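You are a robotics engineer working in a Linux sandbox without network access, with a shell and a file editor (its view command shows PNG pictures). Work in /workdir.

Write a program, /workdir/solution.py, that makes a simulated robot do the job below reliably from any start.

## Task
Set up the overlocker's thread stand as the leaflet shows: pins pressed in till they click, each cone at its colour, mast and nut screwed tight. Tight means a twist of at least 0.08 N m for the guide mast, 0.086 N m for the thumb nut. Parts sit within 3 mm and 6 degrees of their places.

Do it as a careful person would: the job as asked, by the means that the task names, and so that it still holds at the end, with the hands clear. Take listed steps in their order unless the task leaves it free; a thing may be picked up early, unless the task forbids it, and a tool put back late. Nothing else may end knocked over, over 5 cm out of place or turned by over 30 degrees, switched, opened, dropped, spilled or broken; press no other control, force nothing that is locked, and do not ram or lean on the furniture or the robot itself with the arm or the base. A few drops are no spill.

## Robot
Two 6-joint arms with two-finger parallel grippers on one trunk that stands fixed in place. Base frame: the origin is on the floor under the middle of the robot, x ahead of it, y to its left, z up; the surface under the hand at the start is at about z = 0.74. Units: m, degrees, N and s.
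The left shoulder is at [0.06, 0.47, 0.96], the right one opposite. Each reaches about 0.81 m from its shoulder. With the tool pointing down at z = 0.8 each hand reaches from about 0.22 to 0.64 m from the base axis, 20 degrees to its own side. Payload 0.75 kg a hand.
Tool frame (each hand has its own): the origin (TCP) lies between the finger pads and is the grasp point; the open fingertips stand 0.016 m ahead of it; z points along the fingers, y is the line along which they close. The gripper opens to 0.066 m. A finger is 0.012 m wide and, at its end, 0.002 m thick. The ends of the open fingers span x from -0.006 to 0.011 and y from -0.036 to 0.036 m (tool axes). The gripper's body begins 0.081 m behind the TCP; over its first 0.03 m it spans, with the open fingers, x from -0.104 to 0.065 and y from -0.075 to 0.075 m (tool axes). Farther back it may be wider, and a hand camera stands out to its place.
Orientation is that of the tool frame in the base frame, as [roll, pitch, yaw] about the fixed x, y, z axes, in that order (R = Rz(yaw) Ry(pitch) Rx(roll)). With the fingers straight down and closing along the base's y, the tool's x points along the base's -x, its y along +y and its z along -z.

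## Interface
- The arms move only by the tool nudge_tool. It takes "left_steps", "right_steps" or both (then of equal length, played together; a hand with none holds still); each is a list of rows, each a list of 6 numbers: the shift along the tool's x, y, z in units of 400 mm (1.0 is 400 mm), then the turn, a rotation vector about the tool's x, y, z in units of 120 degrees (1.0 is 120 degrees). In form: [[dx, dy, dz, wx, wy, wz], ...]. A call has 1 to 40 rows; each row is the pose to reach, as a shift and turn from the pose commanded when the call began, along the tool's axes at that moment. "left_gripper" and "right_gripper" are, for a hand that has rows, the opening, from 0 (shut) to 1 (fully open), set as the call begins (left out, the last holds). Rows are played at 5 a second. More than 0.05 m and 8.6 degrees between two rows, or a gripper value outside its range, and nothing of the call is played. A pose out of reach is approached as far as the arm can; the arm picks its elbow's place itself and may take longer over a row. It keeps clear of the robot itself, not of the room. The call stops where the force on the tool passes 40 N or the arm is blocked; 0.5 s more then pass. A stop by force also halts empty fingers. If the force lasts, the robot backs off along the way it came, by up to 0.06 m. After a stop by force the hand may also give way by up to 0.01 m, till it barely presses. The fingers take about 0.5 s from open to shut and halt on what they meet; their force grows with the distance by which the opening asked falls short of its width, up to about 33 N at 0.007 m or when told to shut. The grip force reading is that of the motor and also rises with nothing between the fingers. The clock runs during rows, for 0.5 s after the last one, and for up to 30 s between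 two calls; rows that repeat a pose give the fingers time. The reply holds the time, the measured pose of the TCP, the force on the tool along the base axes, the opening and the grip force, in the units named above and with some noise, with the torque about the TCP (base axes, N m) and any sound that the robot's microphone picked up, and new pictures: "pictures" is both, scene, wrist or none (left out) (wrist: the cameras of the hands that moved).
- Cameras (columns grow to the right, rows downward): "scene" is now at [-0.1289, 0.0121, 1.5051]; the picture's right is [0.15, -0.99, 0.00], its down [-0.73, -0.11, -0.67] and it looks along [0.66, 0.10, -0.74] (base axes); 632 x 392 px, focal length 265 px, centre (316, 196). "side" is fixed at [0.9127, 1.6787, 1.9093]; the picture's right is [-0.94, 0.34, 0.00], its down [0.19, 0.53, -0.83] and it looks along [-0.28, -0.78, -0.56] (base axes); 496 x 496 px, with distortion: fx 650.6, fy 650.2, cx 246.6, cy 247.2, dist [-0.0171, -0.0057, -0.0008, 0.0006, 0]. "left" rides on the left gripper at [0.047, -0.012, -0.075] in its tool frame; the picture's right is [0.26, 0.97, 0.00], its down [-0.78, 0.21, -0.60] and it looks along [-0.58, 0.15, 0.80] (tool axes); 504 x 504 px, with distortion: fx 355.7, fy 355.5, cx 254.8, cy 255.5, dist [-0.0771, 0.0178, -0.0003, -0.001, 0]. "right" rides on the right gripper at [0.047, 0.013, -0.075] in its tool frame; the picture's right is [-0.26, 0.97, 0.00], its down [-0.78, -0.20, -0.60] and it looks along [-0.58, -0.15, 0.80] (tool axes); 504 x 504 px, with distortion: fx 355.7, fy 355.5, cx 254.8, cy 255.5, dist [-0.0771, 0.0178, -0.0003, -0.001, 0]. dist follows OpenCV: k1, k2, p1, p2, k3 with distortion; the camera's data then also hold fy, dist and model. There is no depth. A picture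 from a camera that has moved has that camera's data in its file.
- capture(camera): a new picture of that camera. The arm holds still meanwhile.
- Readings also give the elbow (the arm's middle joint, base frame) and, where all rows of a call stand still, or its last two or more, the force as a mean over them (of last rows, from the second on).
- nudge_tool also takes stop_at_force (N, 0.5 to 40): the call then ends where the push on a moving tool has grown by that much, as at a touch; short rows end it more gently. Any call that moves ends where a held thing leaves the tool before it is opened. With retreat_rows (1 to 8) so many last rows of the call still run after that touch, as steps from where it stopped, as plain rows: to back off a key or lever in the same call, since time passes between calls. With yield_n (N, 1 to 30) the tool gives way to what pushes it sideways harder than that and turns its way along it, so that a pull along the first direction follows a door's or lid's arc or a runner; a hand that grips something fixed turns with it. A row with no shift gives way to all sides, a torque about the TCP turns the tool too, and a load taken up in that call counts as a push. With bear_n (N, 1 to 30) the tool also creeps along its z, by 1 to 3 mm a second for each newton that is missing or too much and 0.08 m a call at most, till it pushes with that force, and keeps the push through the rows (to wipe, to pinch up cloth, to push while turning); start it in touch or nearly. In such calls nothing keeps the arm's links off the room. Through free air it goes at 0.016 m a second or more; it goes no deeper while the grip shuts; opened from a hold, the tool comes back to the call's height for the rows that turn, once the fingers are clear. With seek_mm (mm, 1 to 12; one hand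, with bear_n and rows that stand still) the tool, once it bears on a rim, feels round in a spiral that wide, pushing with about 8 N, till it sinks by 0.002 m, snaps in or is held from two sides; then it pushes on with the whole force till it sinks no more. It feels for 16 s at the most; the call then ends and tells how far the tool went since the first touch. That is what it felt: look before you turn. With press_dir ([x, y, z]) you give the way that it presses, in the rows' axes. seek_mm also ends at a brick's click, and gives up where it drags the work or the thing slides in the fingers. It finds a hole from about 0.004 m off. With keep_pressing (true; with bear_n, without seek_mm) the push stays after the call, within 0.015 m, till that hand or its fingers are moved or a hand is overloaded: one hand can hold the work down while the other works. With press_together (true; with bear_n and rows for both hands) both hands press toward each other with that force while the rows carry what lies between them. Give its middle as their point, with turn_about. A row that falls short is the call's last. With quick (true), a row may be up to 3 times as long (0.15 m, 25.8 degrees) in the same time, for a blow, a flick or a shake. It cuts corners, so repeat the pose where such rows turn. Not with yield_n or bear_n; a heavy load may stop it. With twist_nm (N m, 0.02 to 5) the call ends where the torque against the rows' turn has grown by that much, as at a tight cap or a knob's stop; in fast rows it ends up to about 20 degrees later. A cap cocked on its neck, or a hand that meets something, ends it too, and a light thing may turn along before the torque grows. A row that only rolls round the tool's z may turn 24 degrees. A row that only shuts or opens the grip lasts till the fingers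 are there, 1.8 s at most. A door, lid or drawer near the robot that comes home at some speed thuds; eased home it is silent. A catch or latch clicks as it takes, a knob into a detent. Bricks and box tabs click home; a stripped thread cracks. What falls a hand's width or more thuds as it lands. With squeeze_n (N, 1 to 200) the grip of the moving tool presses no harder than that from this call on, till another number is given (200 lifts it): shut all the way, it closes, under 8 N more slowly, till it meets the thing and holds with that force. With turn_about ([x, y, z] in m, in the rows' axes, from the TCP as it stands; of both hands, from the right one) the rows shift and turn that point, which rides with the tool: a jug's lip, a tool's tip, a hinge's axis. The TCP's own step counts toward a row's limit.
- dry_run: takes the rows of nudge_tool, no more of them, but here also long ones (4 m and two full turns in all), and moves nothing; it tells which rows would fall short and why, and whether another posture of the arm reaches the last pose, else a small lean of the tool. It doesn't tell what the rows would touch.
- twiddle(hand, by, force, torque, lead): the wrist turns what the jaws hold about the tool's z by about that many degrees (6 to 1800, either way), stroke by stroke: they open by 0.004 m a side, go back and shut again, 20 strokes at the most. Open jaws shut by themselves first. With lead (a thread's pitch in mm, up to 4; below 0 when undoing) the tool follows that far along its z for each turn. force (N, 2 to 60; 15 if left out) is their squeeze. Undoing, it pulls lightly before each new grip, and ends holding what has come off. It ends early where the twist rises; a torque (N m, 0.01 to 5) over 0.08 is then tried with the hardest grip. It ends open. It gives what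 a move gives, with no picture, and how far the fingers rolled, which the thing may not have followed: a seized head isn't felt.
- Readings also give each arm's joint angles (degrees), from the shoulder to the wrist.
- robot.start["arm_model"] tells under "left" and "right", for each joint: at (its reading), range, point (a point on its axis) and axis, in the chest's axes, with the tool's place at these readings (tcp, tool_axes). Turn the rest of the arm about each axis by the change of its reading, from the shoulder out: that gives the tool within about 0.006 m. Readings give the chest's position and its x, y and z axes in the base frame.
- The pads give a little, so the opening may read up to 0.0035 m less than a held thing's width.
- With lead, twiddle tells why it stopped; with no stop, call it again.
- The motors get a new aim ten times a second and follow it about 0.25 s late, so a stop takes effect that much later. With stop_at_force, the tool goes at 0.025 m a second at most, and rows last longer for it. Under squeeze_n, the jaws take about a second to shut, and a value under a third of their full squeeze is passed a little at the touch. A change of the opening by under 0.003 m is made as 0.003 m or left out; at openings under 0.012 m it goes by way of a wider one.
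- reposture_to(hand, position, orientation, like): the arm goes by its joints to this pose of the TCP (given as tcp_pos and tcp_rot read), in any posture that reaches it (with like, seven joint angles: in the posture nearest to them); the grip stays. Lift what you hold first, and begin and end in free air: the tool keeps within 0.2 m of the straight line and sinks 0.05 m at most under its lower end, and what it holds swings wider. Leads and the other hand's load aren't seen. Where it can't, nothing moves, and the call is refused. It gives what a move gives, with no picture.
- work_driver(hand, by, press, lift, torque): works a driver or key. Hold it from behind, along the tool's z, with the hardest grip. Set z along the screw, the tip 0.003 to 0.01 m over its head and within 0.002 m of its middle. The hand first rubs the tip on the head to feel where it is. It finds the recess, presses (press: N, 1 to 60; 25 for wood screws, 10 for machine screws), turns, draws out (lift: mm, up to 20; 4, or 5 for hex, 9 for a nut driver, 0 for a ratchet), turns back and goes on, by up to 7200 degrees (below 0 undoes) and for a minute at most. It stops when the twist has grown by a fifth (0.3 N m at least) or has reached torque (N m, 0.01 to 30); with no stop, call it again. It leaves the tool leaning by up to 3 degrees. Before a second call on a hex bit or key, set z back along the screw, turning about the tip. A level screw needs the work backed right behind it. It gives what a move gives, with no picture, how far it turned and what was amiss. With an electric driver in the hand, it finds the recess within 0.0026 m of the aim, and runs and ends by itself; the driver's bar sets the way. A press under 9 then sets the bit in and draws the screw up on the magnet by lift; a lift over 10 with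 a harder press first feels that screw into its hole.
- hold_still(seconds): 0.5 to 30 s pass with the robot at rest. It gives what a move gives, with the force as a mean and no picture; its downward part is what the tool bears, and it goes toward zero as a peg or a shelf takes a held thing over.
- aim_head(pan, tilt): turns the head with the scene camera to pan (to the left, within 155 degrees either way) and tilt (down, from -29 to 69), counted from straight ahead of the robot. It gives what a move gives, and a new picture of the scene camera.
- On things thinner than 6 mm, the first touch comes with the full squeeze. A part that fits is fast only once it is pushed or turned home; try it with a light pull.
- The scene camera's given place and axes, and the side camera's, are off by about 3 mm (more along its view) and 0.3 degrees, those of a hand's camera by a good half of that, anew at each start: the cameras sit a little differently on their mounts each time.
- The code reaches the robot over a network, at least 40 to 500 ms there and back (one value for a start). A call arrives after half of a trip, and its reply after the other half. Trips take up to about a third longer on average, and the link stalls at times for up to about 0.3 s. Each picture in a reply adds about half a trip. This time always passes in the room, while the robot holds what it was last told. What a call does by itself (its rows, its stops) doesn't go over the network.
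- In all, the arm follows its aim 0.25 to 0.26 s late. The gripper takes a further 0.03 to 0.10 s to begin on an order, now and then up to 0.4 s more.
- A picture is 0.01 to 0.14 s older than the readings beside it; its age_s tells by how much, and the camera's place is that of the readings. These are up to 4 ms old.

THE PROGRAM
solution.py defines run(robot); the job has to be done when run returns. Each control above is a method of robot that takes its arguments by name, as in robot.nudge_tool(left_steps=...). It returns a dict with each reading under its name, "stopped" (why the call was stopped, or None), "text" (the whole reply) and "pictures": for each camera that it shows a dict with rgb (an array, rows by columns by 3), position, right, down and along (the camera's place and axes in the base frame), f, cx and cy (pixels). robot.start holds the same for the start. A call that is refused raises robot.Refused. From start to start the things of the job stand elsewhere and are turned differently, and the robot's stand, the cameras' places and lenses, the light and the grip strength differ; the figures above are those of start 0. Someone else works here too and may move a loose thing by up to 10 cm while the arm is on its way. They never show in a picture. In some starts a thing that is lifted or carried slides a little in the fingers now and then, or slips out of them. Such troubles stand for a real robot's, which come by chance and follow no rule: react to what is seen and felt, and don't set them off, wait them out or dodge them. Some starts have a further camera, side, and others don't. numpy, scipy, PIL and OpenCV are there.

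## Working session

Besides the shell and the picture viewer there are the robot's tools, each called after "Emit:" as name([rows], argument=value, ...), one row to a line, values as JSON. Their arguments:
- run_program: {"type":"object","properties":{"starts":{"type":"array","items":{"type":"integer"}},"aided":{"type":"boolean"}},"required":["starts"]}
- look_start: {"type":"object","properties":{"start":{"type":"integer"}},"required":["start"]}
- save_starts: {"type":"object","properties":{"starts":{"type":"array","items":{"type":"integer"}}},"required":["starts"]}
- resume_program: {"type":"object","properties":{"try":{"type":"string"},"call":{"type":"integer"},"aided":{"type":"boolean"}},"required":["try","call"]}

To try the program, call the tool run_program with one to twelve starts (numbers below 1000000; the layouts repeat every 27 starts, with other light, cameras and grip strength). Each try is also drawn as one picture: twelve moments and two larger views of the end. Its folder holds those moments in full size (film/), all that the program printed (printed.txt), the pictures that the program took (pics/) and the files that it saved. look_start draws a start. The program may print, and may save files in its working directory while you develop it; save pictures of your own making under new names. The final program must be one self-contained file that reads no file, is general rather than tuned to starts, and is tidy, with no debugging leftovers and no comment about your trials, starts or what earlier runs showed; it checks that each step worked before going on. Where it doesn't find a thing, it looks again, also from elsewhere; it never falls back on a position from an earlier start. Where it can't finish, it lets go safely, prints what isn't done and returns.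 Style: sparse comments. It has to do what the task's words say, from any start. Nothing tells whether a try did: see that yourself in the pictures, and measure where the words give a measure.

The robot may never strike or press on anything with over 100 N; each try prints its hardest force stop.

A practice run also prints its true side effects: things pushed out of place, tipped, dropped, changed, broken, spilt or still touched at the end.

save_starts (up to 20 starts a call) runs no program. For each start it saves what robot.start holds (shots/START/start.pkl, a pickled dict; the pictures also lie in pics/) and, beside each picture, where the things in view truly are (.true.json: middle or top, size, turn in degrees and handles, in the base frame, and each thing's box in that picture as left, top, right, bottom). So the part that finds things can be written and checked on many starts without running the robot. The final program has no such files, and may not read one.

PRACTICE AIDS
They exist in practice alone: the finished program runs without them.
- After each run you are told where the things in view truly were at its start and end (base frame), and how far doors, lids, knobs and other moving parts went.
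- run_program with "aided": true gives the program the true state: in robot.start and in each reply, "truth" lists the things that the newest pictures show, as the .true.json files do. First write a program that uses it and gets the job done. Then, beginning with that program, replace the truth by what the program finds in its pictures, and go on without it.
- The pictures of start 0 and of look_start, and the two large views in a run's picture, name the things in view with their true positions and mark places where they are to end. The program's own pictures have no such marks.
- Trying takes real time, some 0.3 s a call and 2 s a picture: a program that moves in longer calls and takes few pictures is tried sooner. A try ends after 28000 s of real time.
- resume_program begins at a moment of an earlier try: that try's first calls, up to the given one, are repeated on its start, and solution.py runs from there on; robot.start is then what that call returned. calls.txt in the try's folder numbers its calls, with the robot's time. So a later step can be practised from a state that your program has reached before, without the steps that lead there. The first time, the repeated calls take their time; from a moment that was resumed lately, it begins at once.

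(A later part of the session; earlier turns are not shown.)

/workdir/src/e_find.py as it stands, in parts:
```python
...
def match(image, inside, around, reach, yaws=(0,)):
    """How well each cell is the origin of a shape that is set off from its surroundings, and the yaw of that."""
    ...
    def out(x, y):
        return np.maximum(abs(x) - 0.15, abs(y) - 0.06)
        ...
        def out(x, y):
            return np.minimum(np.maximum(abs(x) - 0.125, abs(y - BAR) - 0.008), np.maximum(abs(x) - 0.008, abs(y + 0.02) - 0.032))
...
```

```bash
cd /workdir && python3 - <<'E'
import glob,re,collections
import numpy as np
rows=[]
for f in sorted(glob.glob('runs/05[4-9]_*/out.txt')+glob.glob('runs/06[0]_*/out.txt')+glob.glob('runs/07[1-8]_*/out.txt')+glob.glob('runs/08*/out.txt')):
    step=''
    for l in open(f):
        if l.startswith(('STEP','RECOVER')): step=l.strip()
        m=re.match(r'\s+anchor (\w+) (\d+) ([\d.]+)',l)
        if m: rows.append((f.split('/')[1],step,m[1],int(m[2]),float(m[3])))
print(len(rows))
low=[r for r in rows if r[4]<0.45 and r[3]>0 and r[3]/max(r[4],.005)>20]
for r in low: print(r, 'shown~%d'%(r[3]/max(r[4],.005)))
z=collections.Counter((r[1].split()[2] if r[1].startswith('STEP') else 'rec') for r in rows if r[3]==0); print('zero:',z)
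E
grep -h "base found" runs/05[4-9]_*/out.txt runs/060*/out.txt runs/07[1-8]_*/out.txt runs/082*/out.txt | wc -l; for f in runs/05[4-9]_*/out.txt runs/060*/out.txt runs/07[1-8]_*/out.txt runs/082*/out.txt; do awk -v f=$f '/^TROUBLE/{t=$0} /^RECOVER/{r=1} r&&/base found/{s=$0; sub(/.*\[/,"",s); split(s,a," "); if (a[1]*a[1]+a[2]*a[2]>100) print f, substr(t,1,110), s; r=0}' $f; done
```

```text
5044
('054_start17', 'STEP put guide 1 of 1 in its place', 'left', 6, 0.11) shown~54
('054_start17', 'STEP put guide 1 of 1 in its place', 'left', 1, 0.02) shown~50
('054_start17', 'STEP put guide 1 of 1 in its place', 'left', 5, 0.09) shown~55
('054_start17', 'STEP put guide 1 of 1 in its place', 'left', 22, 0.28) shown~78
('054_start17', 'STEP put nut 1 of 1 in its place', 'right', 9, 0.32) shown~28
('054_start19', 'STEP put guide 1 of 1 in its place', 'left', 6, 0.14) shown~42
('054_start19', 'STEP put guide 1 of 1 in its place', 'left', 21, 0.28) shown~74
('054_start19', 'STEP put nut 1 of 1 in its place', 'left', 11, 0.38) shown~28
('054_start23', 'STEP put guide 1 of 1 in its place', 'left', 4, 0.13) shown~30
('054_start23', 'STEP put guide 1 of 1 in its place', 'left', 8, 0.17) shown~47
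('054_start23', 'STEP put guide 1 of 1 in its place', 'left', 18, 0.32) shown~56
('054_start23', 'STEP put guide 1 of 1 in its place', 'right', 23, 0.41) shown~56
('054_start23', 'STEP put nut 1 of 1 in its place', 'right', 6, 0.21) shown~28
('054_start23', 'STEP put nut 1 of 1 in its place', 'left', 10, 0.34) shown~29
('054_start24', 'STEP put guide 1 of 1 in its place', 'left', 11, 0.17) shown~64
('054_start24', 'STEP put guide 1 of 1 in its place', 'left', 16, 0.31) shown~51
('054_start24', 'STEP put guide 1 of 1 in its place', 'left', 3, 0.06) shown~50
('054_start24', 'STEP put guide 1 of 1 in its place', 'left', 11, 0.27) shown~40
('054_start24', 'STEP put guide 1 of 1 in its place', 'left', 1, 0.03) shown~33
('054_start24', 'STEP put guide 1 of 1 in its place', 'right', 14, 0.25) shown~56
('054_start24', 'STEP put guide 1 of 1 in its place', 'left', 12, 0.23) shown~52
('054_start24', 'STEP put guide 1 of 1 in its place', 'left', 28, 0.37) shown~75
('054_start24', 'STEP put guide 1 of 1 in its place', 'right', 18, 0.35) shown~51
('054_start24', 'STEP put nut 1 of 1 in its place', 'left', 10, 0.34) shown~29
('054_start24', 'STEP put nut 1 of 1 in its place', 'right', 7, 0.24) shown~29
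('054_start26', 'STEP put guide 1 of 1 in its place', 'left', 6, 0.11) shown~54
('054_start26', 'STEP put guide 1 of 1 in its place', 'left', 25, 0.32) shown~78
('054_start26', 'STEP put nut 1 of 1 in its place', 'left', 10, 0.36) shown~27
('054_start26', 'STEP put nut 1 of 1 in its place', 'right', 6, 0.21) shown~28
('054_start29', 'STEP put guide 1 of 1 in its place', 'left', 4, 0.09) shown~44
('054_start29', 'STEP put guide 1 of 1 in its place', 'left', 27, 0.35) shown~77
('054_start29', 'STEP put nut 1 of 1 in its place', 'left', 10, 0.29) shown~34
('054_start29', 'STEP put nut 1 of 1 in its place', 'right', 9, 0.32) shown~28
('054_start30', 'STEP put guide 1 of 1 in its place', 'left', 5, 0.16) shown~31
('054_start30', 'STEP put guide 1 of 1 in its place', 'left', 13, 0.3) shown~43
('054_start30', 'STEP put nut 1 of 1 in its place', 'right', 11, 0.39) shown~28
('054_start36', 'STEP put guide 1 of 1 in its place', 'left', 7, 0.11) shown~63
('054_start36', 'STEP put guide 1 of 1 in its place', 'right', 25, 0.38) shown~65
('054_start36', 'STEP put guide 1 of 1 in its place', 'left', 9, 0.13) shown~69
('054_start36', 'STEP put guide 1 of 1 in its place', 'right', 25, 0.39) shown~64
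('054_start36', 'STEP put guide 1 of 1 in its place', 'left', 18, 0.27) shown~66
('054_start36', 'STEP put guide 1 of 1 in its place', 'left', 17, 0.27) shown~62
('054_start36', 'STEP put nut 1 of 1 in its place', 'left', 8, 0.23) shown~34
('054_start36', 'STEP put nut 1 of 1 in its place', 'right', 8, 0.29) shown~27
('054_start40', 'STEP put guide 1 of 1 in its place', 'left', 10, 0.16) shown~62
('054_start40', 'STEP put guide 1 of 1 in its place', 'left', 28, 0.43) shown~65
('054_start40', 'STEP put guide 1 of 1 in its place', 'left', 19, 0.3) shown~63
('054_start40', 'STEP put guide 1 of 1 in its place', 'left', 18, 0.27) shown~66
('054_start40', 'STEP put guide 1 of 1 in its place', 'left', 26, 0.32) shown~81
('054_start40', 'STEP put nut 1 of 1 in its place', 'right', 9, 0.31) shown~29
('054_start40', 'STEP put nut 1 of 1 in its place', 'left', 8, 0.28) shown~28
('056_start55', 'STEP put pin 3 of 4 in its place', 'right', 54, 0.27) shown~200
('056_start55', 'STEP put pin 3 of 4 in its place', 'right', 51, 0.25) shown~204
('056_start55', 'STEP put guide 1 of 1 in its place', 'right', 20, 0.36) shown~55
('056_start55', 'STEP put guide 1 of 1 in its place', 'right', 19, 0.33) shown~57
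('056_start55', 'STEP put guide 1 of 1 in its place', 'right', 13, 0.25) shown~52
('056_start55', 'STEP put guide 1 of 1 in its place', 'right', 20, 0.39) shown~51
('056_start55', 'STEP put guide 1 of 1 in its place', 'right', 20, 0.39) shown~51
('056_start55', 'STEP put nut 1 of 1 in its place', 'right', 12, 0.43) shown~27
('056_start55', 'STEP put nut 1 of 1 in its place', 'left', 11, 0.39) shown~28
('056_start59', 'STEP put guide 1 of 1 in its place', 'left', 10, 0.18) shown~55
('056_start59', 'STEP put guide 1 of 1 in its place', 'left', 34, 0.42) shown~80
('056_start59', 'STEP put guide 1 of 1 in its place', 'left', 11, 0.2) shown~55
('056_start59', 'STEP put guide 1 of 1 in its place', 'left', 6, 0.11) shown~54
('056_start59', 'STEP put guide 1 of 1 in its place', 'left', 28, 0.35) shown~80
('056_start59', 'STEP put guide 1 of 1 in its place', 'right', 24, 0.42) shown~57
('056_start59', 'STEP put nut 1 of 1 in its place', 'left', 6, 0.17) shown~35
('056_start59', 'STEP put nut 1 of 1 in its place', 'right', 7, 0.24) shown~29
('056_start60', 'STEP put guide 1 of 1 in its place', 'left', 12, 0.18) shown~66
('056_start60', 'STEP put guide 1 of 1 in its place', 'right', 19, 0.31) shown~61
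('056_start60', 'STEP put guide 1 of 1 in its place', 'left', 35, 0.44) shown~79
('056_start60', 'STEP put guide 1 of 1 in its place', 'left', 21, 0.32) shown~65
('056_start60', 'STEP put guide 1 of 1 in its place', 'right', 19, 0.31) shown~61
('056_start60', 'STEP put guide 1 of 1 in its place', 'left', 10, 0.15) shown~66
('056_start60', 'STEP put guide 1 of 1 in its place', 'left', 18, 0.27) shown~66
('056_start60', 'STEP put nut 1 of 1 in its place', 'right', 3, 0.1) shown~30
('056_start61', 'STEP put pin 1 of 4 in its place', 'right', 69, 0.43) shown~160
('056_start61', 'STEP put pin 1 of 4 in its place', 'right', 67, 0.42) shown~159
('056_start61', 'STEP put holder 2 of 4 in its place', 'left', 20, 0.32) shown~62
('056_start61', 'STEP put guide 1 of 1 in its place', 'left', 10, 0.15) shown~66
('056_start61', 'STEP put guide 1 of 1 in its place', 'right', 26, 0.41) shown~63
('056_start61', 'STEP put guide 1 of 1 in its place', 'left', 13, 0.19) shown~68
('056_start61', 'STEP put guide 1 of 1 in its place', 'right', 24, 0.39) shown~61
('056_start61', 'STEP put guide 1 of 1 in its place', 'left', 9, 0.13) shown~69
('056_start61', 'STEP put guide 1 of 1 in its place', 'left', 20, 0.3) shown~66
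('056_start61', 'STEP put nut 1 of 1 in its place', 'right', 6, 0.21) shown~28
('056_start61', 'STEP put nut 1 of 1 in its place', 'left', 12, 0.41) shown~29
('056_start62', 'STEP put guide 1 of 1 in its place', 'left', 10, 0.16) shown~62
('056_start62', 'STEP put guide 1 of 1 in its place', 'left', 26, 0.33) shown~78
('056_start62', 'STEP put guide 1 of 1 in its place', 'left', 12, 0.19) shown~63
('056_start62', 'STEP put guide 1 of 1 in its place', 'left', 7, 0.14) shown~49
('056_start62', 'STEP put guide 1 of 1 in its place', 'left', 31, 0.38) shown~81
('056_start62', 'STEP put nut 1 of 1 in its place', 'right', 3, 0.11) shown~27
('056_start62', 'STEP put nut 1 of 1 in its place', 'left', 8, 0.29) shown~27
('056_start64', 'STEP put guide 1 of 1 in its place', 'left', 7, 0.16) shown~43
('056_start64', 'STEP put guide 1 of 1 in its place', 'left', 16, 0.36) shown~44
('056_start64', 'STEP put nut 1 of 1 in its place', 'right', 9, 0.32) shown~28
('056_start65', 'STEP put pin 4 of 4 in its place', 'right', 92, 0.43) shown~213
('056_start65', 'STEP put pin 4 of 4 in its place', 'right', 69, 0.34) shown~202
('056_start65', 'STEP put guide 1 of 1 in its place', 'left', 4, 0.1) shown~40
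('056_start65', 'STEP put guide 1 of 1 in its place', 'left', 5, 0.12) shown~41
('056_start65', 'STEP put guide 1 of 1 in its place', 'right', 28, 0.44) shown~63
('056_start65', 'STEP put guide 1 of 1 in its place', 'left', 10, 0.22) shown~45
('056_start65', 'STEP put guide 1 of 1 in its place', 'left', 14, 0.3) shown~46
('056_start65', 'STEP put nut 1 of 1 in its place', 'right', 3, 0.11) shown~27
('056_start65', 'STEP put nut 1 of 1 in its place', 'left', 10, 0.36) shown~27
('056_start66', 'STEP put guide 1 of 1 in its place', 'left', 11, 0.16) shown~68
('056_start66', 'STEP put guide 1 of 1 in its place', 'right', 26, 0.41) shown~63
('056_start66', 'STEP put guide 1 of 1 in its place', 'left', 32, 0.41) shown~78
('056_start66', 'STEP put guide 1 of 1 in its place', 'left', 8, 0.12) shown~66
('056_start66', 'STEP put guide 1 of 1 in its place', 'right', 24, 0.39) shown~61
('056_start66', 'STEP put guide 1 of 1 in its place', 'left', 10, 0.16) shown~62
('056_start66', 'STEP put guide 1 of 1 in its place', 'left', 14, 0.23) shown~60
('056_start66', 'STEP put nut 1 of 1 in its place', 'right', 3, 0.11) shown~27
('056_start66', 'STEP put nut 1 of 1 in its place', 'left', 4, 0.14) shown~28
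('058_start58', 'STEP put guide 1 of 1 in its place', 'left', 7, 0.13) shown~53
('058_start58', 'STEP put guide 1 of 1 in its place', 'left', 29, 0.39) shown~74
('058_start58', 'STEP put guide 1 of 1 in its place', 'left', 7, 0.12) shown~58
('058_start58', 'STEP put guide 1 of 1 in its place', 'left', 5, 0.09) shown~55
('058_start58', 'STEP put guide 1 of 1 in its place', 'left', 29, 0.36) shown~80
('058_start58', 'STEP put nut 1 of 1 in its place', 'right', 6, 0.21) shown~28
('058_start58', 'STEP put nut 1 of 1 in its place', 'left', 11, 0.39) shown~28
('058_start68', 'STEP put guide 1 of 1 in its place', 'right', 20, 0.32) shown~62
('058_start68', 'STEP put guide 1 of 1 in its place', 'right', 23, 0.37) shown~62
('058_start68', 'STEP put guide 1 of 1 in its place', 'right', 19, 0.31) shown~61
('058_start68', 'STEP put guide 1 of 1 in its place', 'right', 25, 0.42) shown~59
('058_start68', 'STEP put nut 1 of 1 in its place', 'right', 3, 0.1) shown~30
('058_start68', 'STEP put nut 1 of 1 in its place', 'left', 9, 0.32) shown~28
('058_start69', 'STEP put guide 1 of 1 in its place', 'left', 1, 0.03) shown~33
('058_start69', 'STEP put guide 1 of 1 in its place', 'left', 3, 0.1) shown~30
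('058_start69', 'STEP put guide 1 of 1 in its place', 'left', 8, 0.21) shown~38
('058_start69', 'STEP put guide 1 of 1 in its place', 'left', 7, 0.16) shown~43
('058_start69', 'STEP put nut 1 of 1 in its place', 'right', 8, 0.29) shown~27
('058_start70', 'STEP put guide 1 of 1 in its place', 'left', 10, 0.2) shown~50
('058_start70', 'STEP put guide 1 of 1 in its place', 'left', 11, 0.22) shown~50
('058_start70', 'STEP put guide 1 of 1 in its place', 'left', 8, 0.14) shown~57
('058_start70', 'STEP put guide 1 of 1 in its place', 'left', 28, 0.35) shown~80
('058_start70', 'STEP put nut 1 of 1 in its place', 'left', 15, 0.43) shown~34
('058_start70', 'STEP put nut 1 of 1 in its place', 'left', 9, 0.31) shown~29
('058_start70', 'STEP put nut 1 of 1 in its place', 'right', 8, 0.28) shown~28
('058_start72', 'STEP put guide 1 of 1 in its place', 'left', 7, 0.13) shown~53
('058_start72', 'STEP put guide 1 of 1 in its place', 'left', 24, 0.3) shown~80
('058_start72', 'STEP put guide 1 of 1 in its place', 'left', 4, 0.08) shown~50
('058_start72', 'STEP put guide 1 of 1 in its place', 'left', 7, 0.12) shown~58
('058_start72', 'STEP put guide 1 of 1 in its place', 'left', 29, 0.36) shown~80
('058_start72', 'STEP put nut 1 of 1 in its place', 'right', 2, 0.07) shown~28
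('058_start72', 'STEP put nut 1 of 1 in its place', 'left', 7, 0.24) shown~29
('058_start74', 'STEP put guide 1 of 1 in its place', 'left', 11, 0.17) shown~64
('058_start74', 'STEP put guide 1 of 1 in its place', 'left', 9, 0.13) shown~69
('058_start74', 'STEP put guide 1 of 1 in its place', 'left', 15, 0.23) shown~65
('058_start74', 'STEP put guide 1 of 1 in its place', 'left', 21, 0.31) shown~67
('058_start74', 'STEP put nut 1 of 1 in its place', 'left', 5, 0.17) shown~29
('058_start74', 'STEP put nut 1 of 1 in its place', 'right', 8, 0.28) shown~28
('058_start75', 'STEP put pin 3 of 4 in its place', 'right', 46, 0.28) shown~164
('058_start75', 'STEP put pin 3 of 4 in its place', 'right', 44, 0.29) shown~151
('058_start75', 'STEP put pin 4 of 4 in its place', 'right', 61, 0.28) shown~217
('058_start75', 'STEP put pin 4 of 4 in its place', 'right', 65, 0.33) shown~196
('058_start75', 'STEP put guide 1 of 1 in its place', 'left', 20, 0.3) shown~66
('058_start75', 'STEP put guide 1 of 1 in its place', 'left', 19, 0.3) shown~63
('058_start75', 'STEP put guide 1 of 1 in its place', 'left', 28, 0.35) shown~80
('058_start75', 'STEP put nut 1 of 1 in its place', 'right', 4, 0.14) shown~28
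('058_start75', 'STEP put nut 1 of 1 in its place', 'left', 8, 0.29) shown~27
('058_start76', 'STEP put pin 1 of 4 in its place', 'right', 6, 0.04) shown~150
('058_start76', 'STEP put pin 2 of 4 in its place', 'right', 43, 0.2) shown~215
('058_start76', 'STEP put pin 2 of 4 in its place', 'right', 33, 0.16) shown~206
('060_start76', 'STEP put guide 1 of 1 in its place', 'left', 14, 0.2) shown~70
('060_start76', 'STEP put guide 1 of 1 in its place', 'left', 14, 0.2) shown~70
('060_start76', 'STEP put guide 1 of 1 in its place', 'left', 19, 0.27) shown~70
('060_start76', 'STEP put guide 1 of 1 in its place', 'left', 27, 0.37) shown~72
('060_start76', 'STEP put nut 1 of 1 in its place', 'right', 10, 0.29) shown~34
('060_start76', 'STEP put nut 1 of 1 in its place', 'left', 8, 0.29) shown~27
('060_start77', 'STEP put guide 1 of 1 in its place', 'left', 3, 0.09) shown~33
('060_start77', 'STEP put guide 1 of 1 in its place', 'left', 3, 0.1) shown~30
('060_start77', 'STEP put guide 1 of 1 in its place', 'left', 11, 0.27) shown~40
('060_start77', 'STEP put guide 1 of 1 in its place', 'left', 10, 0.19) shown~52
('060_start77', 'STEP put nut 1 of 1 in its place', 'left', 10, 0.34) shown~29
('060_start78', 'STEP put guide 1 of 1 in its place', 'left', 3, 0.05) shown~60
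('060_start78', 'STEP put guide 1 of 1 in its place', 'left', 10, 0.18) shown~55
('060_start78', 'STEP put guide 1 of 1 in its place', 'left', 6, 0.11) shown~54
('060_start78', 'STEP put guide 1 of 1 in its place', 'left', 34, 0.42) shown~80
('060_start78', 'STEP put nut 1 of 1 in its place', 'left', 12, 0.34) shown~35
('060_start78', 'STEP put nut 1 of 1 in its place', 'right', 10, 0.34) shown~29
('060_start79', 'STEP put guide 1 of 1 in its place', 'left', 10, 0.17) shown~58
('060_start79', 'STEP put guide 1 of 1 in its place', 'left', 19, 0.37) shown~51
('060_start79', 'STEP put guide 1 of 1 in its place', 'left', 10, 0.18) shown~55
('060_start79', 'STEP put guide 1 of 1 in its place', 'left', 8, 0.14) shown~57
('060_start79', 'STEP put guide 1 of 1 in its place', 'left', 29, 0.36) shown~80
('060_start79', 'STEP put nut 1 of 1 in its place', 'left', 8, 0.23) shown~34
('060_start79', 'STEP put nut 1 of 1 in its place', 'right', 8, 0.28) shown~28
('060_start80', 'STEP put guide 1 of 1 in its place', 'left', 4, 0.07) shown~57
('060_start80', 'STEP put guide 1 of 1 in its place', 'left', 28, 0.37) shown~75
('060_start80', 'STEP put nut 1 of 1 in its place', 'left', 11, 0.31) shown~35
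('060_start80', 'STEP put nut 1 of 1 in its place', 'right', 4, 0.14) shown~28
('060_start81', 'STEP put guide 1 of 1 in its place', 'left', 9, 0.14) shown~64
('060_start81', 'STEP put guide 1 of 1 in its place', 'left', 12, 0.19) shown~63
('060_start81', 'STEP put guide 1 of 1 in its place', 'left', 16, 0.27) shown~59
('060_start81', 'STEP put guide 1 of 1 in its place', 'left', 28, 0.35) shown~80
('060_start81', 'STEP put nut 1 of 1 in its place', 'left', 5, 0.17) shown~29
('060_start81', 'STEP put nut 1 of 1 in its place', 'right', 8, 0.29) shown~27
('060_start82', 'STEP put guide 1 of 1 in its place', 'right', 16, 0.3) shown~53
('060_start82', 'STEP put nut 1 of 1 in its place', 'right', 9, 0.26) shown~34
('060_start82', 'STEP put nut 1 of 1 in its place', 'left', 9, 0.32) shown~28
('060_start83', 'STEP put guide 1 of 1 in its place', 'left', 6, 0.12) shown~50
('060_start83', 'STEP put guide 1 of 1 in its place', 'left', 22, 0.28) shown~78
('060_start83', 'STEP put nut 1 of 1 in its place', 'left', 9, 0.26) shown~34
('060_start83', 'STEP put nut 1 of 1 in its place', 'right', 7, 0.24) shown~29
('071_start108', 'STEP put guide 1 of 1 in its place', 'left', 11, 0.19) shown~57
('071_start108', 'STEP put guide 1 of 1 in its place', 'left', 19, 0.31) shown~61
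('071_start108', 'STEP put guide 1 of 1 in its place', 'left', 12, 0.21) shown~57
('071_start108', 'STEP put guide 1 of 1 in its place', 'left', 11, 0.2) shown~55
('071_start108', 'STEP put guide 1 of 1 in its place', 'left', 26, 0.32) shown~81
('071_start108', 'STEP put nut 1 of 1 in its place', 'left', 12, 0.41) shown~29
('071_start108', 'STEP put nut 1 of 1 in its place', 'left', 3, 0.1) shown~30
('071_start108', 'STEP put nut 1 of 1 in its place', 'right', 6, 0.21) shown~28
('071_start84', 'STEP put guide 1 of 1 in its place', 'left', 10, 0.19) shown~52
('071_start84', 'STEP put guide 1 of 1 in its place', 'left', 21, 0.31) shown~67
('071_start84', 'STEP put guide 1 of 1 in its place', 'right', 18, 0.35) shown~51
('071_start84', 'STEP put nut 1 of 1 in its place', 'right', 12, 0.43) shown~27
('071_start84', 'STEP put nut 1 of 1 in its place', 'left', 11, 0.38) shown~28
('071_start85', 'STEP put guide 1 of 1 in its place', 'left', 12, 0.18) shown~66
('071_start85', 'STEP put guide 1 of 1 in its place', 'left', 21, 0.34) shown~61
('071_start85', 'STEP put guide 1 of 1 in its place', 'left', 9, 0.13) shown~69
('071_start85', 'STEP put guide 1 of 1 in its place', 'left', 9, 0.15) shown~60
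('071_start85', 'STEP put guide 1 of 1 in its place', 'left', 30, 0.36) shown~83
('071_start85', 'STEP put nut 1 of 1 in its place', 'right', 5, 0.18) shown~27
('071_start86', 'STEP put guide 1 of 1 in its place', 'left', 7, 0.13) shown~53
('071_start86', 'STEP put guide 1 of 1 in its place', 'left', 20, 0.43) shown~46
('071_start86', 'STEP put guide 1 of 1 in its place', 'left', 6, 0.11) shown~54
('071_start86', 'STEP put guide 1 of 1 in its place', 'left', 4, 0.09) shown~44
('071_start86', 'STEP put guide 1 of 1 in its place', 'left', 28, 0.35) shown~80
('071_start86', 'STEP put nut 1 of 1 in its place', 'left', 9, 0.31) shown~29
('071_start86', 'STEP put nut 1 of 1 in its place', 'right', 8, 0.28) shown~28
('071_start88', 'STEP put guide 1 of 1 in its place', 'left', 7, 0.1) shown~70
('071_start88', 'STEP put guide 1 of 1 in its place', 'left', 9, 0.13) shown~69
('071_start88', 'STEP put guide 1 of 1 in its place', 'left', 15, 0.22) shown~68
('071_start88', 'STEP put guide 1 of 1 in its place', 'left', 19, 0.28) shown~67
('071_start88', 'STEP put nut 1 of 1 in its place', 'right', 11, 0.39) shown~28
('071_start88', 'STEP put nut 1 of 1 in its place', 'left', 9, 0.32) shown~28
('071_start89', 'STEP put guide 1 of 1 in its place', 'left', 2, 0.04) shown~50
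('071_start89', 'STEP put guide 1 of 1 in its place', 'right', 21, 0.37) shown~56
('071_start89', 'STEP put guide 1 of 1 in its place', 'right', 15, 0.27) shown~55
('071_start89', 'STEP put guide 1 of 1 in its place', 'right', 18, 0.33) shown~54
('071_start89', 'STEP put guide 1 of 1 in its place', 'left', 7, 0.13) shown~53
('071_start89', 'STEP put guide 1 of 1 in its place', 'left', 30, 0.41) shown~73
('071_start89', 'STEP put guide 1 of 1 in its place', 'right', 22, 0.39) shown~56
('071_start89', 'STEP put nut 1 of 1 in its place', 'right', 5, 0.17) shown~29
('071_start90', 'STEP put guide 1 of 1 in its place', 'left', 10, 0.15) shown~66
('071_start90', 'STEP put guide 1 of 1 in its place', 'left', 10, 0.15) shown~66
('071_start90', 'STEP put guide 1 of 1 in its place', 'left', 12, 0.19) shown~63
('071_start90', 'STEP put guide 1 of 1 in its place', 'right', 27, 0.42) shown~64
('071_start90', 'STEP put guide 1 of 1 in its place', 'right', 22, 0.35) shown~62
('071_start90', 'STEP put guide 1 of 1 in its place', 'left', 9, 0.14) shown~64
('071_start90', 'STEP put guide 1 of 1 in its place', 'left', 16, 0.25) shown~64
('071_start90', 'STEP put nut 1 of 1 in its place', 'left', 13, 0.37) shown~35
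('071_start90', 'STEP put nut 1 of 1 in its place', 'left', 8, 0.25) shown~32
('071_start90', 'STEP put nut 1 of 1 in its place', 'right', 5, 0.18) shown~27
('072_start87', 'STEP put guide 1 of 1 in its place', 'right', 18, 0.32) shown~56
('072_start87', 'STEP put guide 1 of 1 in its place', 'right', 21, 0.35) shown~60
('072_start87', 'STEP put nut 1 of 1 in its place', 'right', 12, 0.43) shown~27
('072_start87', 'STEP put nut 1 of 1 in its place', 'left', 11, 0.38) shown~28
('076_start92', 'STEP put guide 1 of 1 in its place', 'left', 1, 0.02) shown~50
('076_start92', 'STEP put guide 1 of 1 in its place', 'right', 22, 0.41) shown~53
('076_start92', 'STEP put guide 1 of 1 in its place', 'left', 3, 0.09) shown~33
('076_start92', 'STEP put guide 1 of 1 in its place', 'right', 22, 0.41) shown~53
('076_start92', 'STEP put guide 1 of 1 in its place', 'left', 8, 0.2) shown~40
('076_start92', 'STEP put guide 1 of 1 in its place', 'left', 28, 0.36) shown~77
('076_start92', 'STEP put nut 1 of 1 in its place', 'right', 4, 0.14) shown~28
('076_start93', 'STEP put guide 1 of 1 in its place', 'left', 3, 0.07) shown~42
('076_start93', 'STEP put guide 1 of 1 in its place', 'left', 6, 0.14) shown~42
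('076_start93', 'STEP put guide 1 of 1 in its place', 'left', 10, 0.23) shown~43
('076_start93', 'STEP put guide 1 of 1 in its place', 'left', 12, 0.24) shown~50
('076_start93', 'STEP put nut 1 of 1 in its place', 'right', 12, 0.43) shown~27
('076_start93', 'STEP put nut 1 of 1 in its place', 'right', 5, 0.17) shown~29
('076_start93', 'STEP put nut 1 of 1 in its place', 'right', 12, 0.41) shown~29
('076_start93', 'STEP put nut 1 of 1 in its place', 'right', 11, 0.38) shown~28
('076_start93', 'STEP put nut 1 of 1 in its place', 'right', 10, 0.34) shown~29
('076_start95', 'STEP put guide 1 of 1 in its place', 'left', 6, 0.11) shown~54
('076_start95', 'STEP put guide 1 of 1 in its place', 'left', 7, 0.12) shown~58
('076_start95', 'STEP put guide 1 of 1 in its place', 'left', 12, 0.21) shown~57
('076_start95', 'STEP put guide 1 of 1 in its place', 'left', 34, 0.42) shown~80
('076_start96', 'STEP put guide 1 of 1 in its place', 'left', 32, 0.42) shown~76
('076_start96', 'STEP put guide 1 of 1 in its place', 'right', 11, 0.18) shown~61
('076_start96', 'STEP put guide 1 of 1 in its place', 'right', 19, 0.31) shown~61
('076_start96', 'STEP put nut 1 of 1 in its place', 'left', 7, 0.25) shown~28
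('076_start96', 'STEP put nut 1 of 1 in its place', 'left', 9, 0.32) shown~28
('076_start96', 'STEP put nut 1 of 1 in its place', 'left', 10, 0.36) shown~27
('076_start96', 'STEP put nut 1 of 1 in its place', 'left', 8, 0.29) shown~27
('076_start96', 'STEP put nut 1 of 1 in its place', 'left', 8, 0.29) shown~27
('076_start96', 'STEP put nut 1 of 1 in its place', 'left', 8, 0.29) shown~27
('076_start96', 'STEP put nut 1 of 1 in its place', 'left', 6, 0.21) shown~28
('076_start96', 'STEP put nut 1 of 1 in its place', 'left', 8, 0.29) shown~27
('076_start97', 'STEP put guide 1 of 1 in its place', 'left', 10, 0.18) shown~55
('076_start97', 'STEP put guide 1 of 1 in its place', 'left', 12, 0.23) shown~52
('076_start97', 'STEP put guide 1 of 1 in its place', 'left', 4, 0.08) shown~50
('076_start97', 'STEP put guide 1 of 1 in its place', 'left', 32, 0.4) shown~80
('076_start97', 'STEP put nut 1 of 1 in its place', 'left', 11, 0.38) shown~28
('076_start97', 'STEP put nut 1 of 1 in its place', 'left', 6, 0.21) shown~28
('076_start97', 'STEP put nut 1 of 1 in its place', 'right', 7, 0.24) shown~29
('076_start98', 'STEP put holder 4 of 4 in its place', 'right', 20, 0.44) shown~45
('076_start98', 'STEP put holder 4 of 4 in its place', 'right', 9, 0.32) shown~28
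('076_start98', 'STEP put holder 4 of 4 in its place', 'left', 9, 0.43) shown~20
('076_start98', 'STEP put cone 4 of 4 in its place', 'right', 9, 0.28) shown~32
('076_start98', 'STEP put guide 1 of 1 in its place', 'left', 1, 0.02) shown~50
('076_start98', 'STEP put guide 1 of 1 in its place', 'left', 2, 0.04) shown~50
('076_start98', 'STEP put guide 1 of 1 in its place', 'left', 6, 0.11) shown~54
('076_start98', 'STEP put guide 1 of 1 in its place', 'left', 22, 0.28) shown~78
('082_start124', 'STEP put guide 1 of 1 in its place', 'left', 11, 0.19) shown~57
('082_start124', 'STEP put guide 1 of 1 in its place', 'left', 19, 0.26) shown~73
('082_start124', 'STEP put guide 1 of 1 in its place', 'left', 10, 0.17) shown~58
('082_start124', 'STEP put guide 1 of 1 in its place', 'left', 8, 0.14) shown~57
('082_start124', 'STEP put guide 1 of 1 in its place', 'left', 30, 0.38) shown~78
('082_start124', 'STEP put nut 1 of 1 in its place', 'left', 12, 0.34) shown~35
('082_start124', 'STEP put nut 1 of 1 in its place', 'left', 8, 0.26) shown~30
('082_start124', 'STEP put nut 1 of 1 in its place', 'right', 8, 0.28) shown~28
('082_start125', 'STEP put guide 1 of 1 in its place', 'left', 4, 0.07) shown~57
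('082_start125', 'STEP put guide 1 of 1 in its place', 'left', 22, 0.28) shown~78
('082_start125', 'STEP put nut 1 of 1 in its place', 'left', 7, 0.25) shown~28
('082_start126', 'STEP put mast 1 of 1 in its place', 'right', 3, 0.02) shown~150
('082_start126', 'STEP put mast 1 of 1 in its place', 'left', 1, 0.02) shown~50
('082_start126', 'STEP put mast 1 of 1 in its place', 'right', 6, 0.05) shown~120
('082_start126', 'STEP put mast 1 of 1 in its place', 'right', 3, 0.02) shown~150
('082_start126', 'STEP put guide 1 of 1 in its place', 'right', 28, 0.42) shown~66
('082_start126', 'STEP put nut 1 of 1 in its place', 'left', 6, 0.17) shown~35
('082_start126', 'STEP put nut 1 of 1 in its place', 'right', 7, 0.25) shown~28
('082_start127', 'STEP put guide 1 of 1 in its place', 'left', 5, 0.09) shown~55
('082_start127', 'STEP put guide 1 of 1 in its place', 'left', 23, 0.31) shown~74
('082_start127', 'STEP put nut 1 of 1 in its place', 'right', 12, 0.41) shown~29
('082_start128', 'STEP put guide 1 of 1 in its place', 'left', 8, 0.12) shown~66
('082_start128', 'STEP put guide 1 of 1 in its place', 'left', 6, 0.09) shown~66
('082_start128', 'STEP put guide 1 of 1 in its place', 'left', 15, 0.23) shown~65
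('082_start128', 'STEP put guide 1 of 1 in its place', 'left', 22, 0.33) shown~66
('082_start128', 'STEP put nut 1 of 1 in its place', 'left', 8, 0.23) shown~34
('082_start128', 'STEP put nut 1 of 1 in its place', 'right', 11, 0.39) shown~28
('082_start129', 'STEP put guide 1 of 1 in its place', 'left', 24, 0.35) shown~68
('082_start129', 'STEP put guide 1 of 1 in its place', 'left', 19, 0.31) shown~61
('082_start129', 'STEP put guide 1 of 1 in its place', 'left', 25, 0.31) shown~80
('082_start129', 'STEP put nut 1 of 1 in its place', 'left', 8, 0.29) shown~27
('082_start130', 'STEP put guide 1 of 1 in its place', 'left', 13, 0.19) shown~68
('082_start130', 'STEP put guide 1 of 1 in its place', 'left', 15, 0.21) shown~71
('082_start130', 'STEP put guide 1 of 1 in its place', 'left', 16, 0.23) shown~69
('082_start130', 'STEP put guide 1 of 1 in its place', 'left', 18, 0.25) shown~72
('082_start130', 'STEP put guide 1 of 1 in its place', 'right', 21, 0.43) shown~48
('082_start130', 'STEP put guide 1 of 1 in its place', 'left', 31, 0.41) shown~75
('082_start130', 'STEP put guide 1 of 1 in its place', 'right', 17, 0.35) shown~48
('082_start130', 'STEP put nut 1 of 1 in its place', 'right', 8, 0.23) shown~34
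('082_start130', 'STEP put nut 1 of 1 in its place', 'left', 9, 0.32) shown~28
('082_start131', 'STEP put guide 1 of 1 in its place', 'left', 12, 0.3) shown~40
('082_start131', 'STEP put guide 1 of 1 in its place', 'left', 15, 0.29) shown~51
('082_start131', 'STEP put nut 1 of 1 in its place', 'right', 6, 0.21) shown~28
('082_start131', 'STEP put nut 1 of 1 in its place', 'left', 10, 0.34) shown~29
zero: Counter({'cone': 63, 'guide': 33, 'holder': 8, 'mast': 8, 'pin': 2})
216
runs/056_start59/out.txt TROUBLE bring the base into reach : the base is not where it was @ shift_base/drag 25  59.18 -18.39   0.95]
runs/056_start62/out.txt TROUBLE bring the base into reach : the base is not where it was @ shift_base/drag 65 -95.9   10.18  -2.83]
runs/056_start65/out.txt TROUBLE bring the base into reach : the base is not where it was @ shift_base/drag 103 -12.83 -27.45  -0.75]
runs/071_start84/out.txt TROUBLE bring the base into reach : the base is not where it was @ shift_base/drag 71 -59.9   26.38  -0.08]
runs/082_start126/out.txt TROUBLE screw the mast tight : something is in the fingers' way @ tighten/screw/close_in 138  66.41 -11.4    0.94]
```

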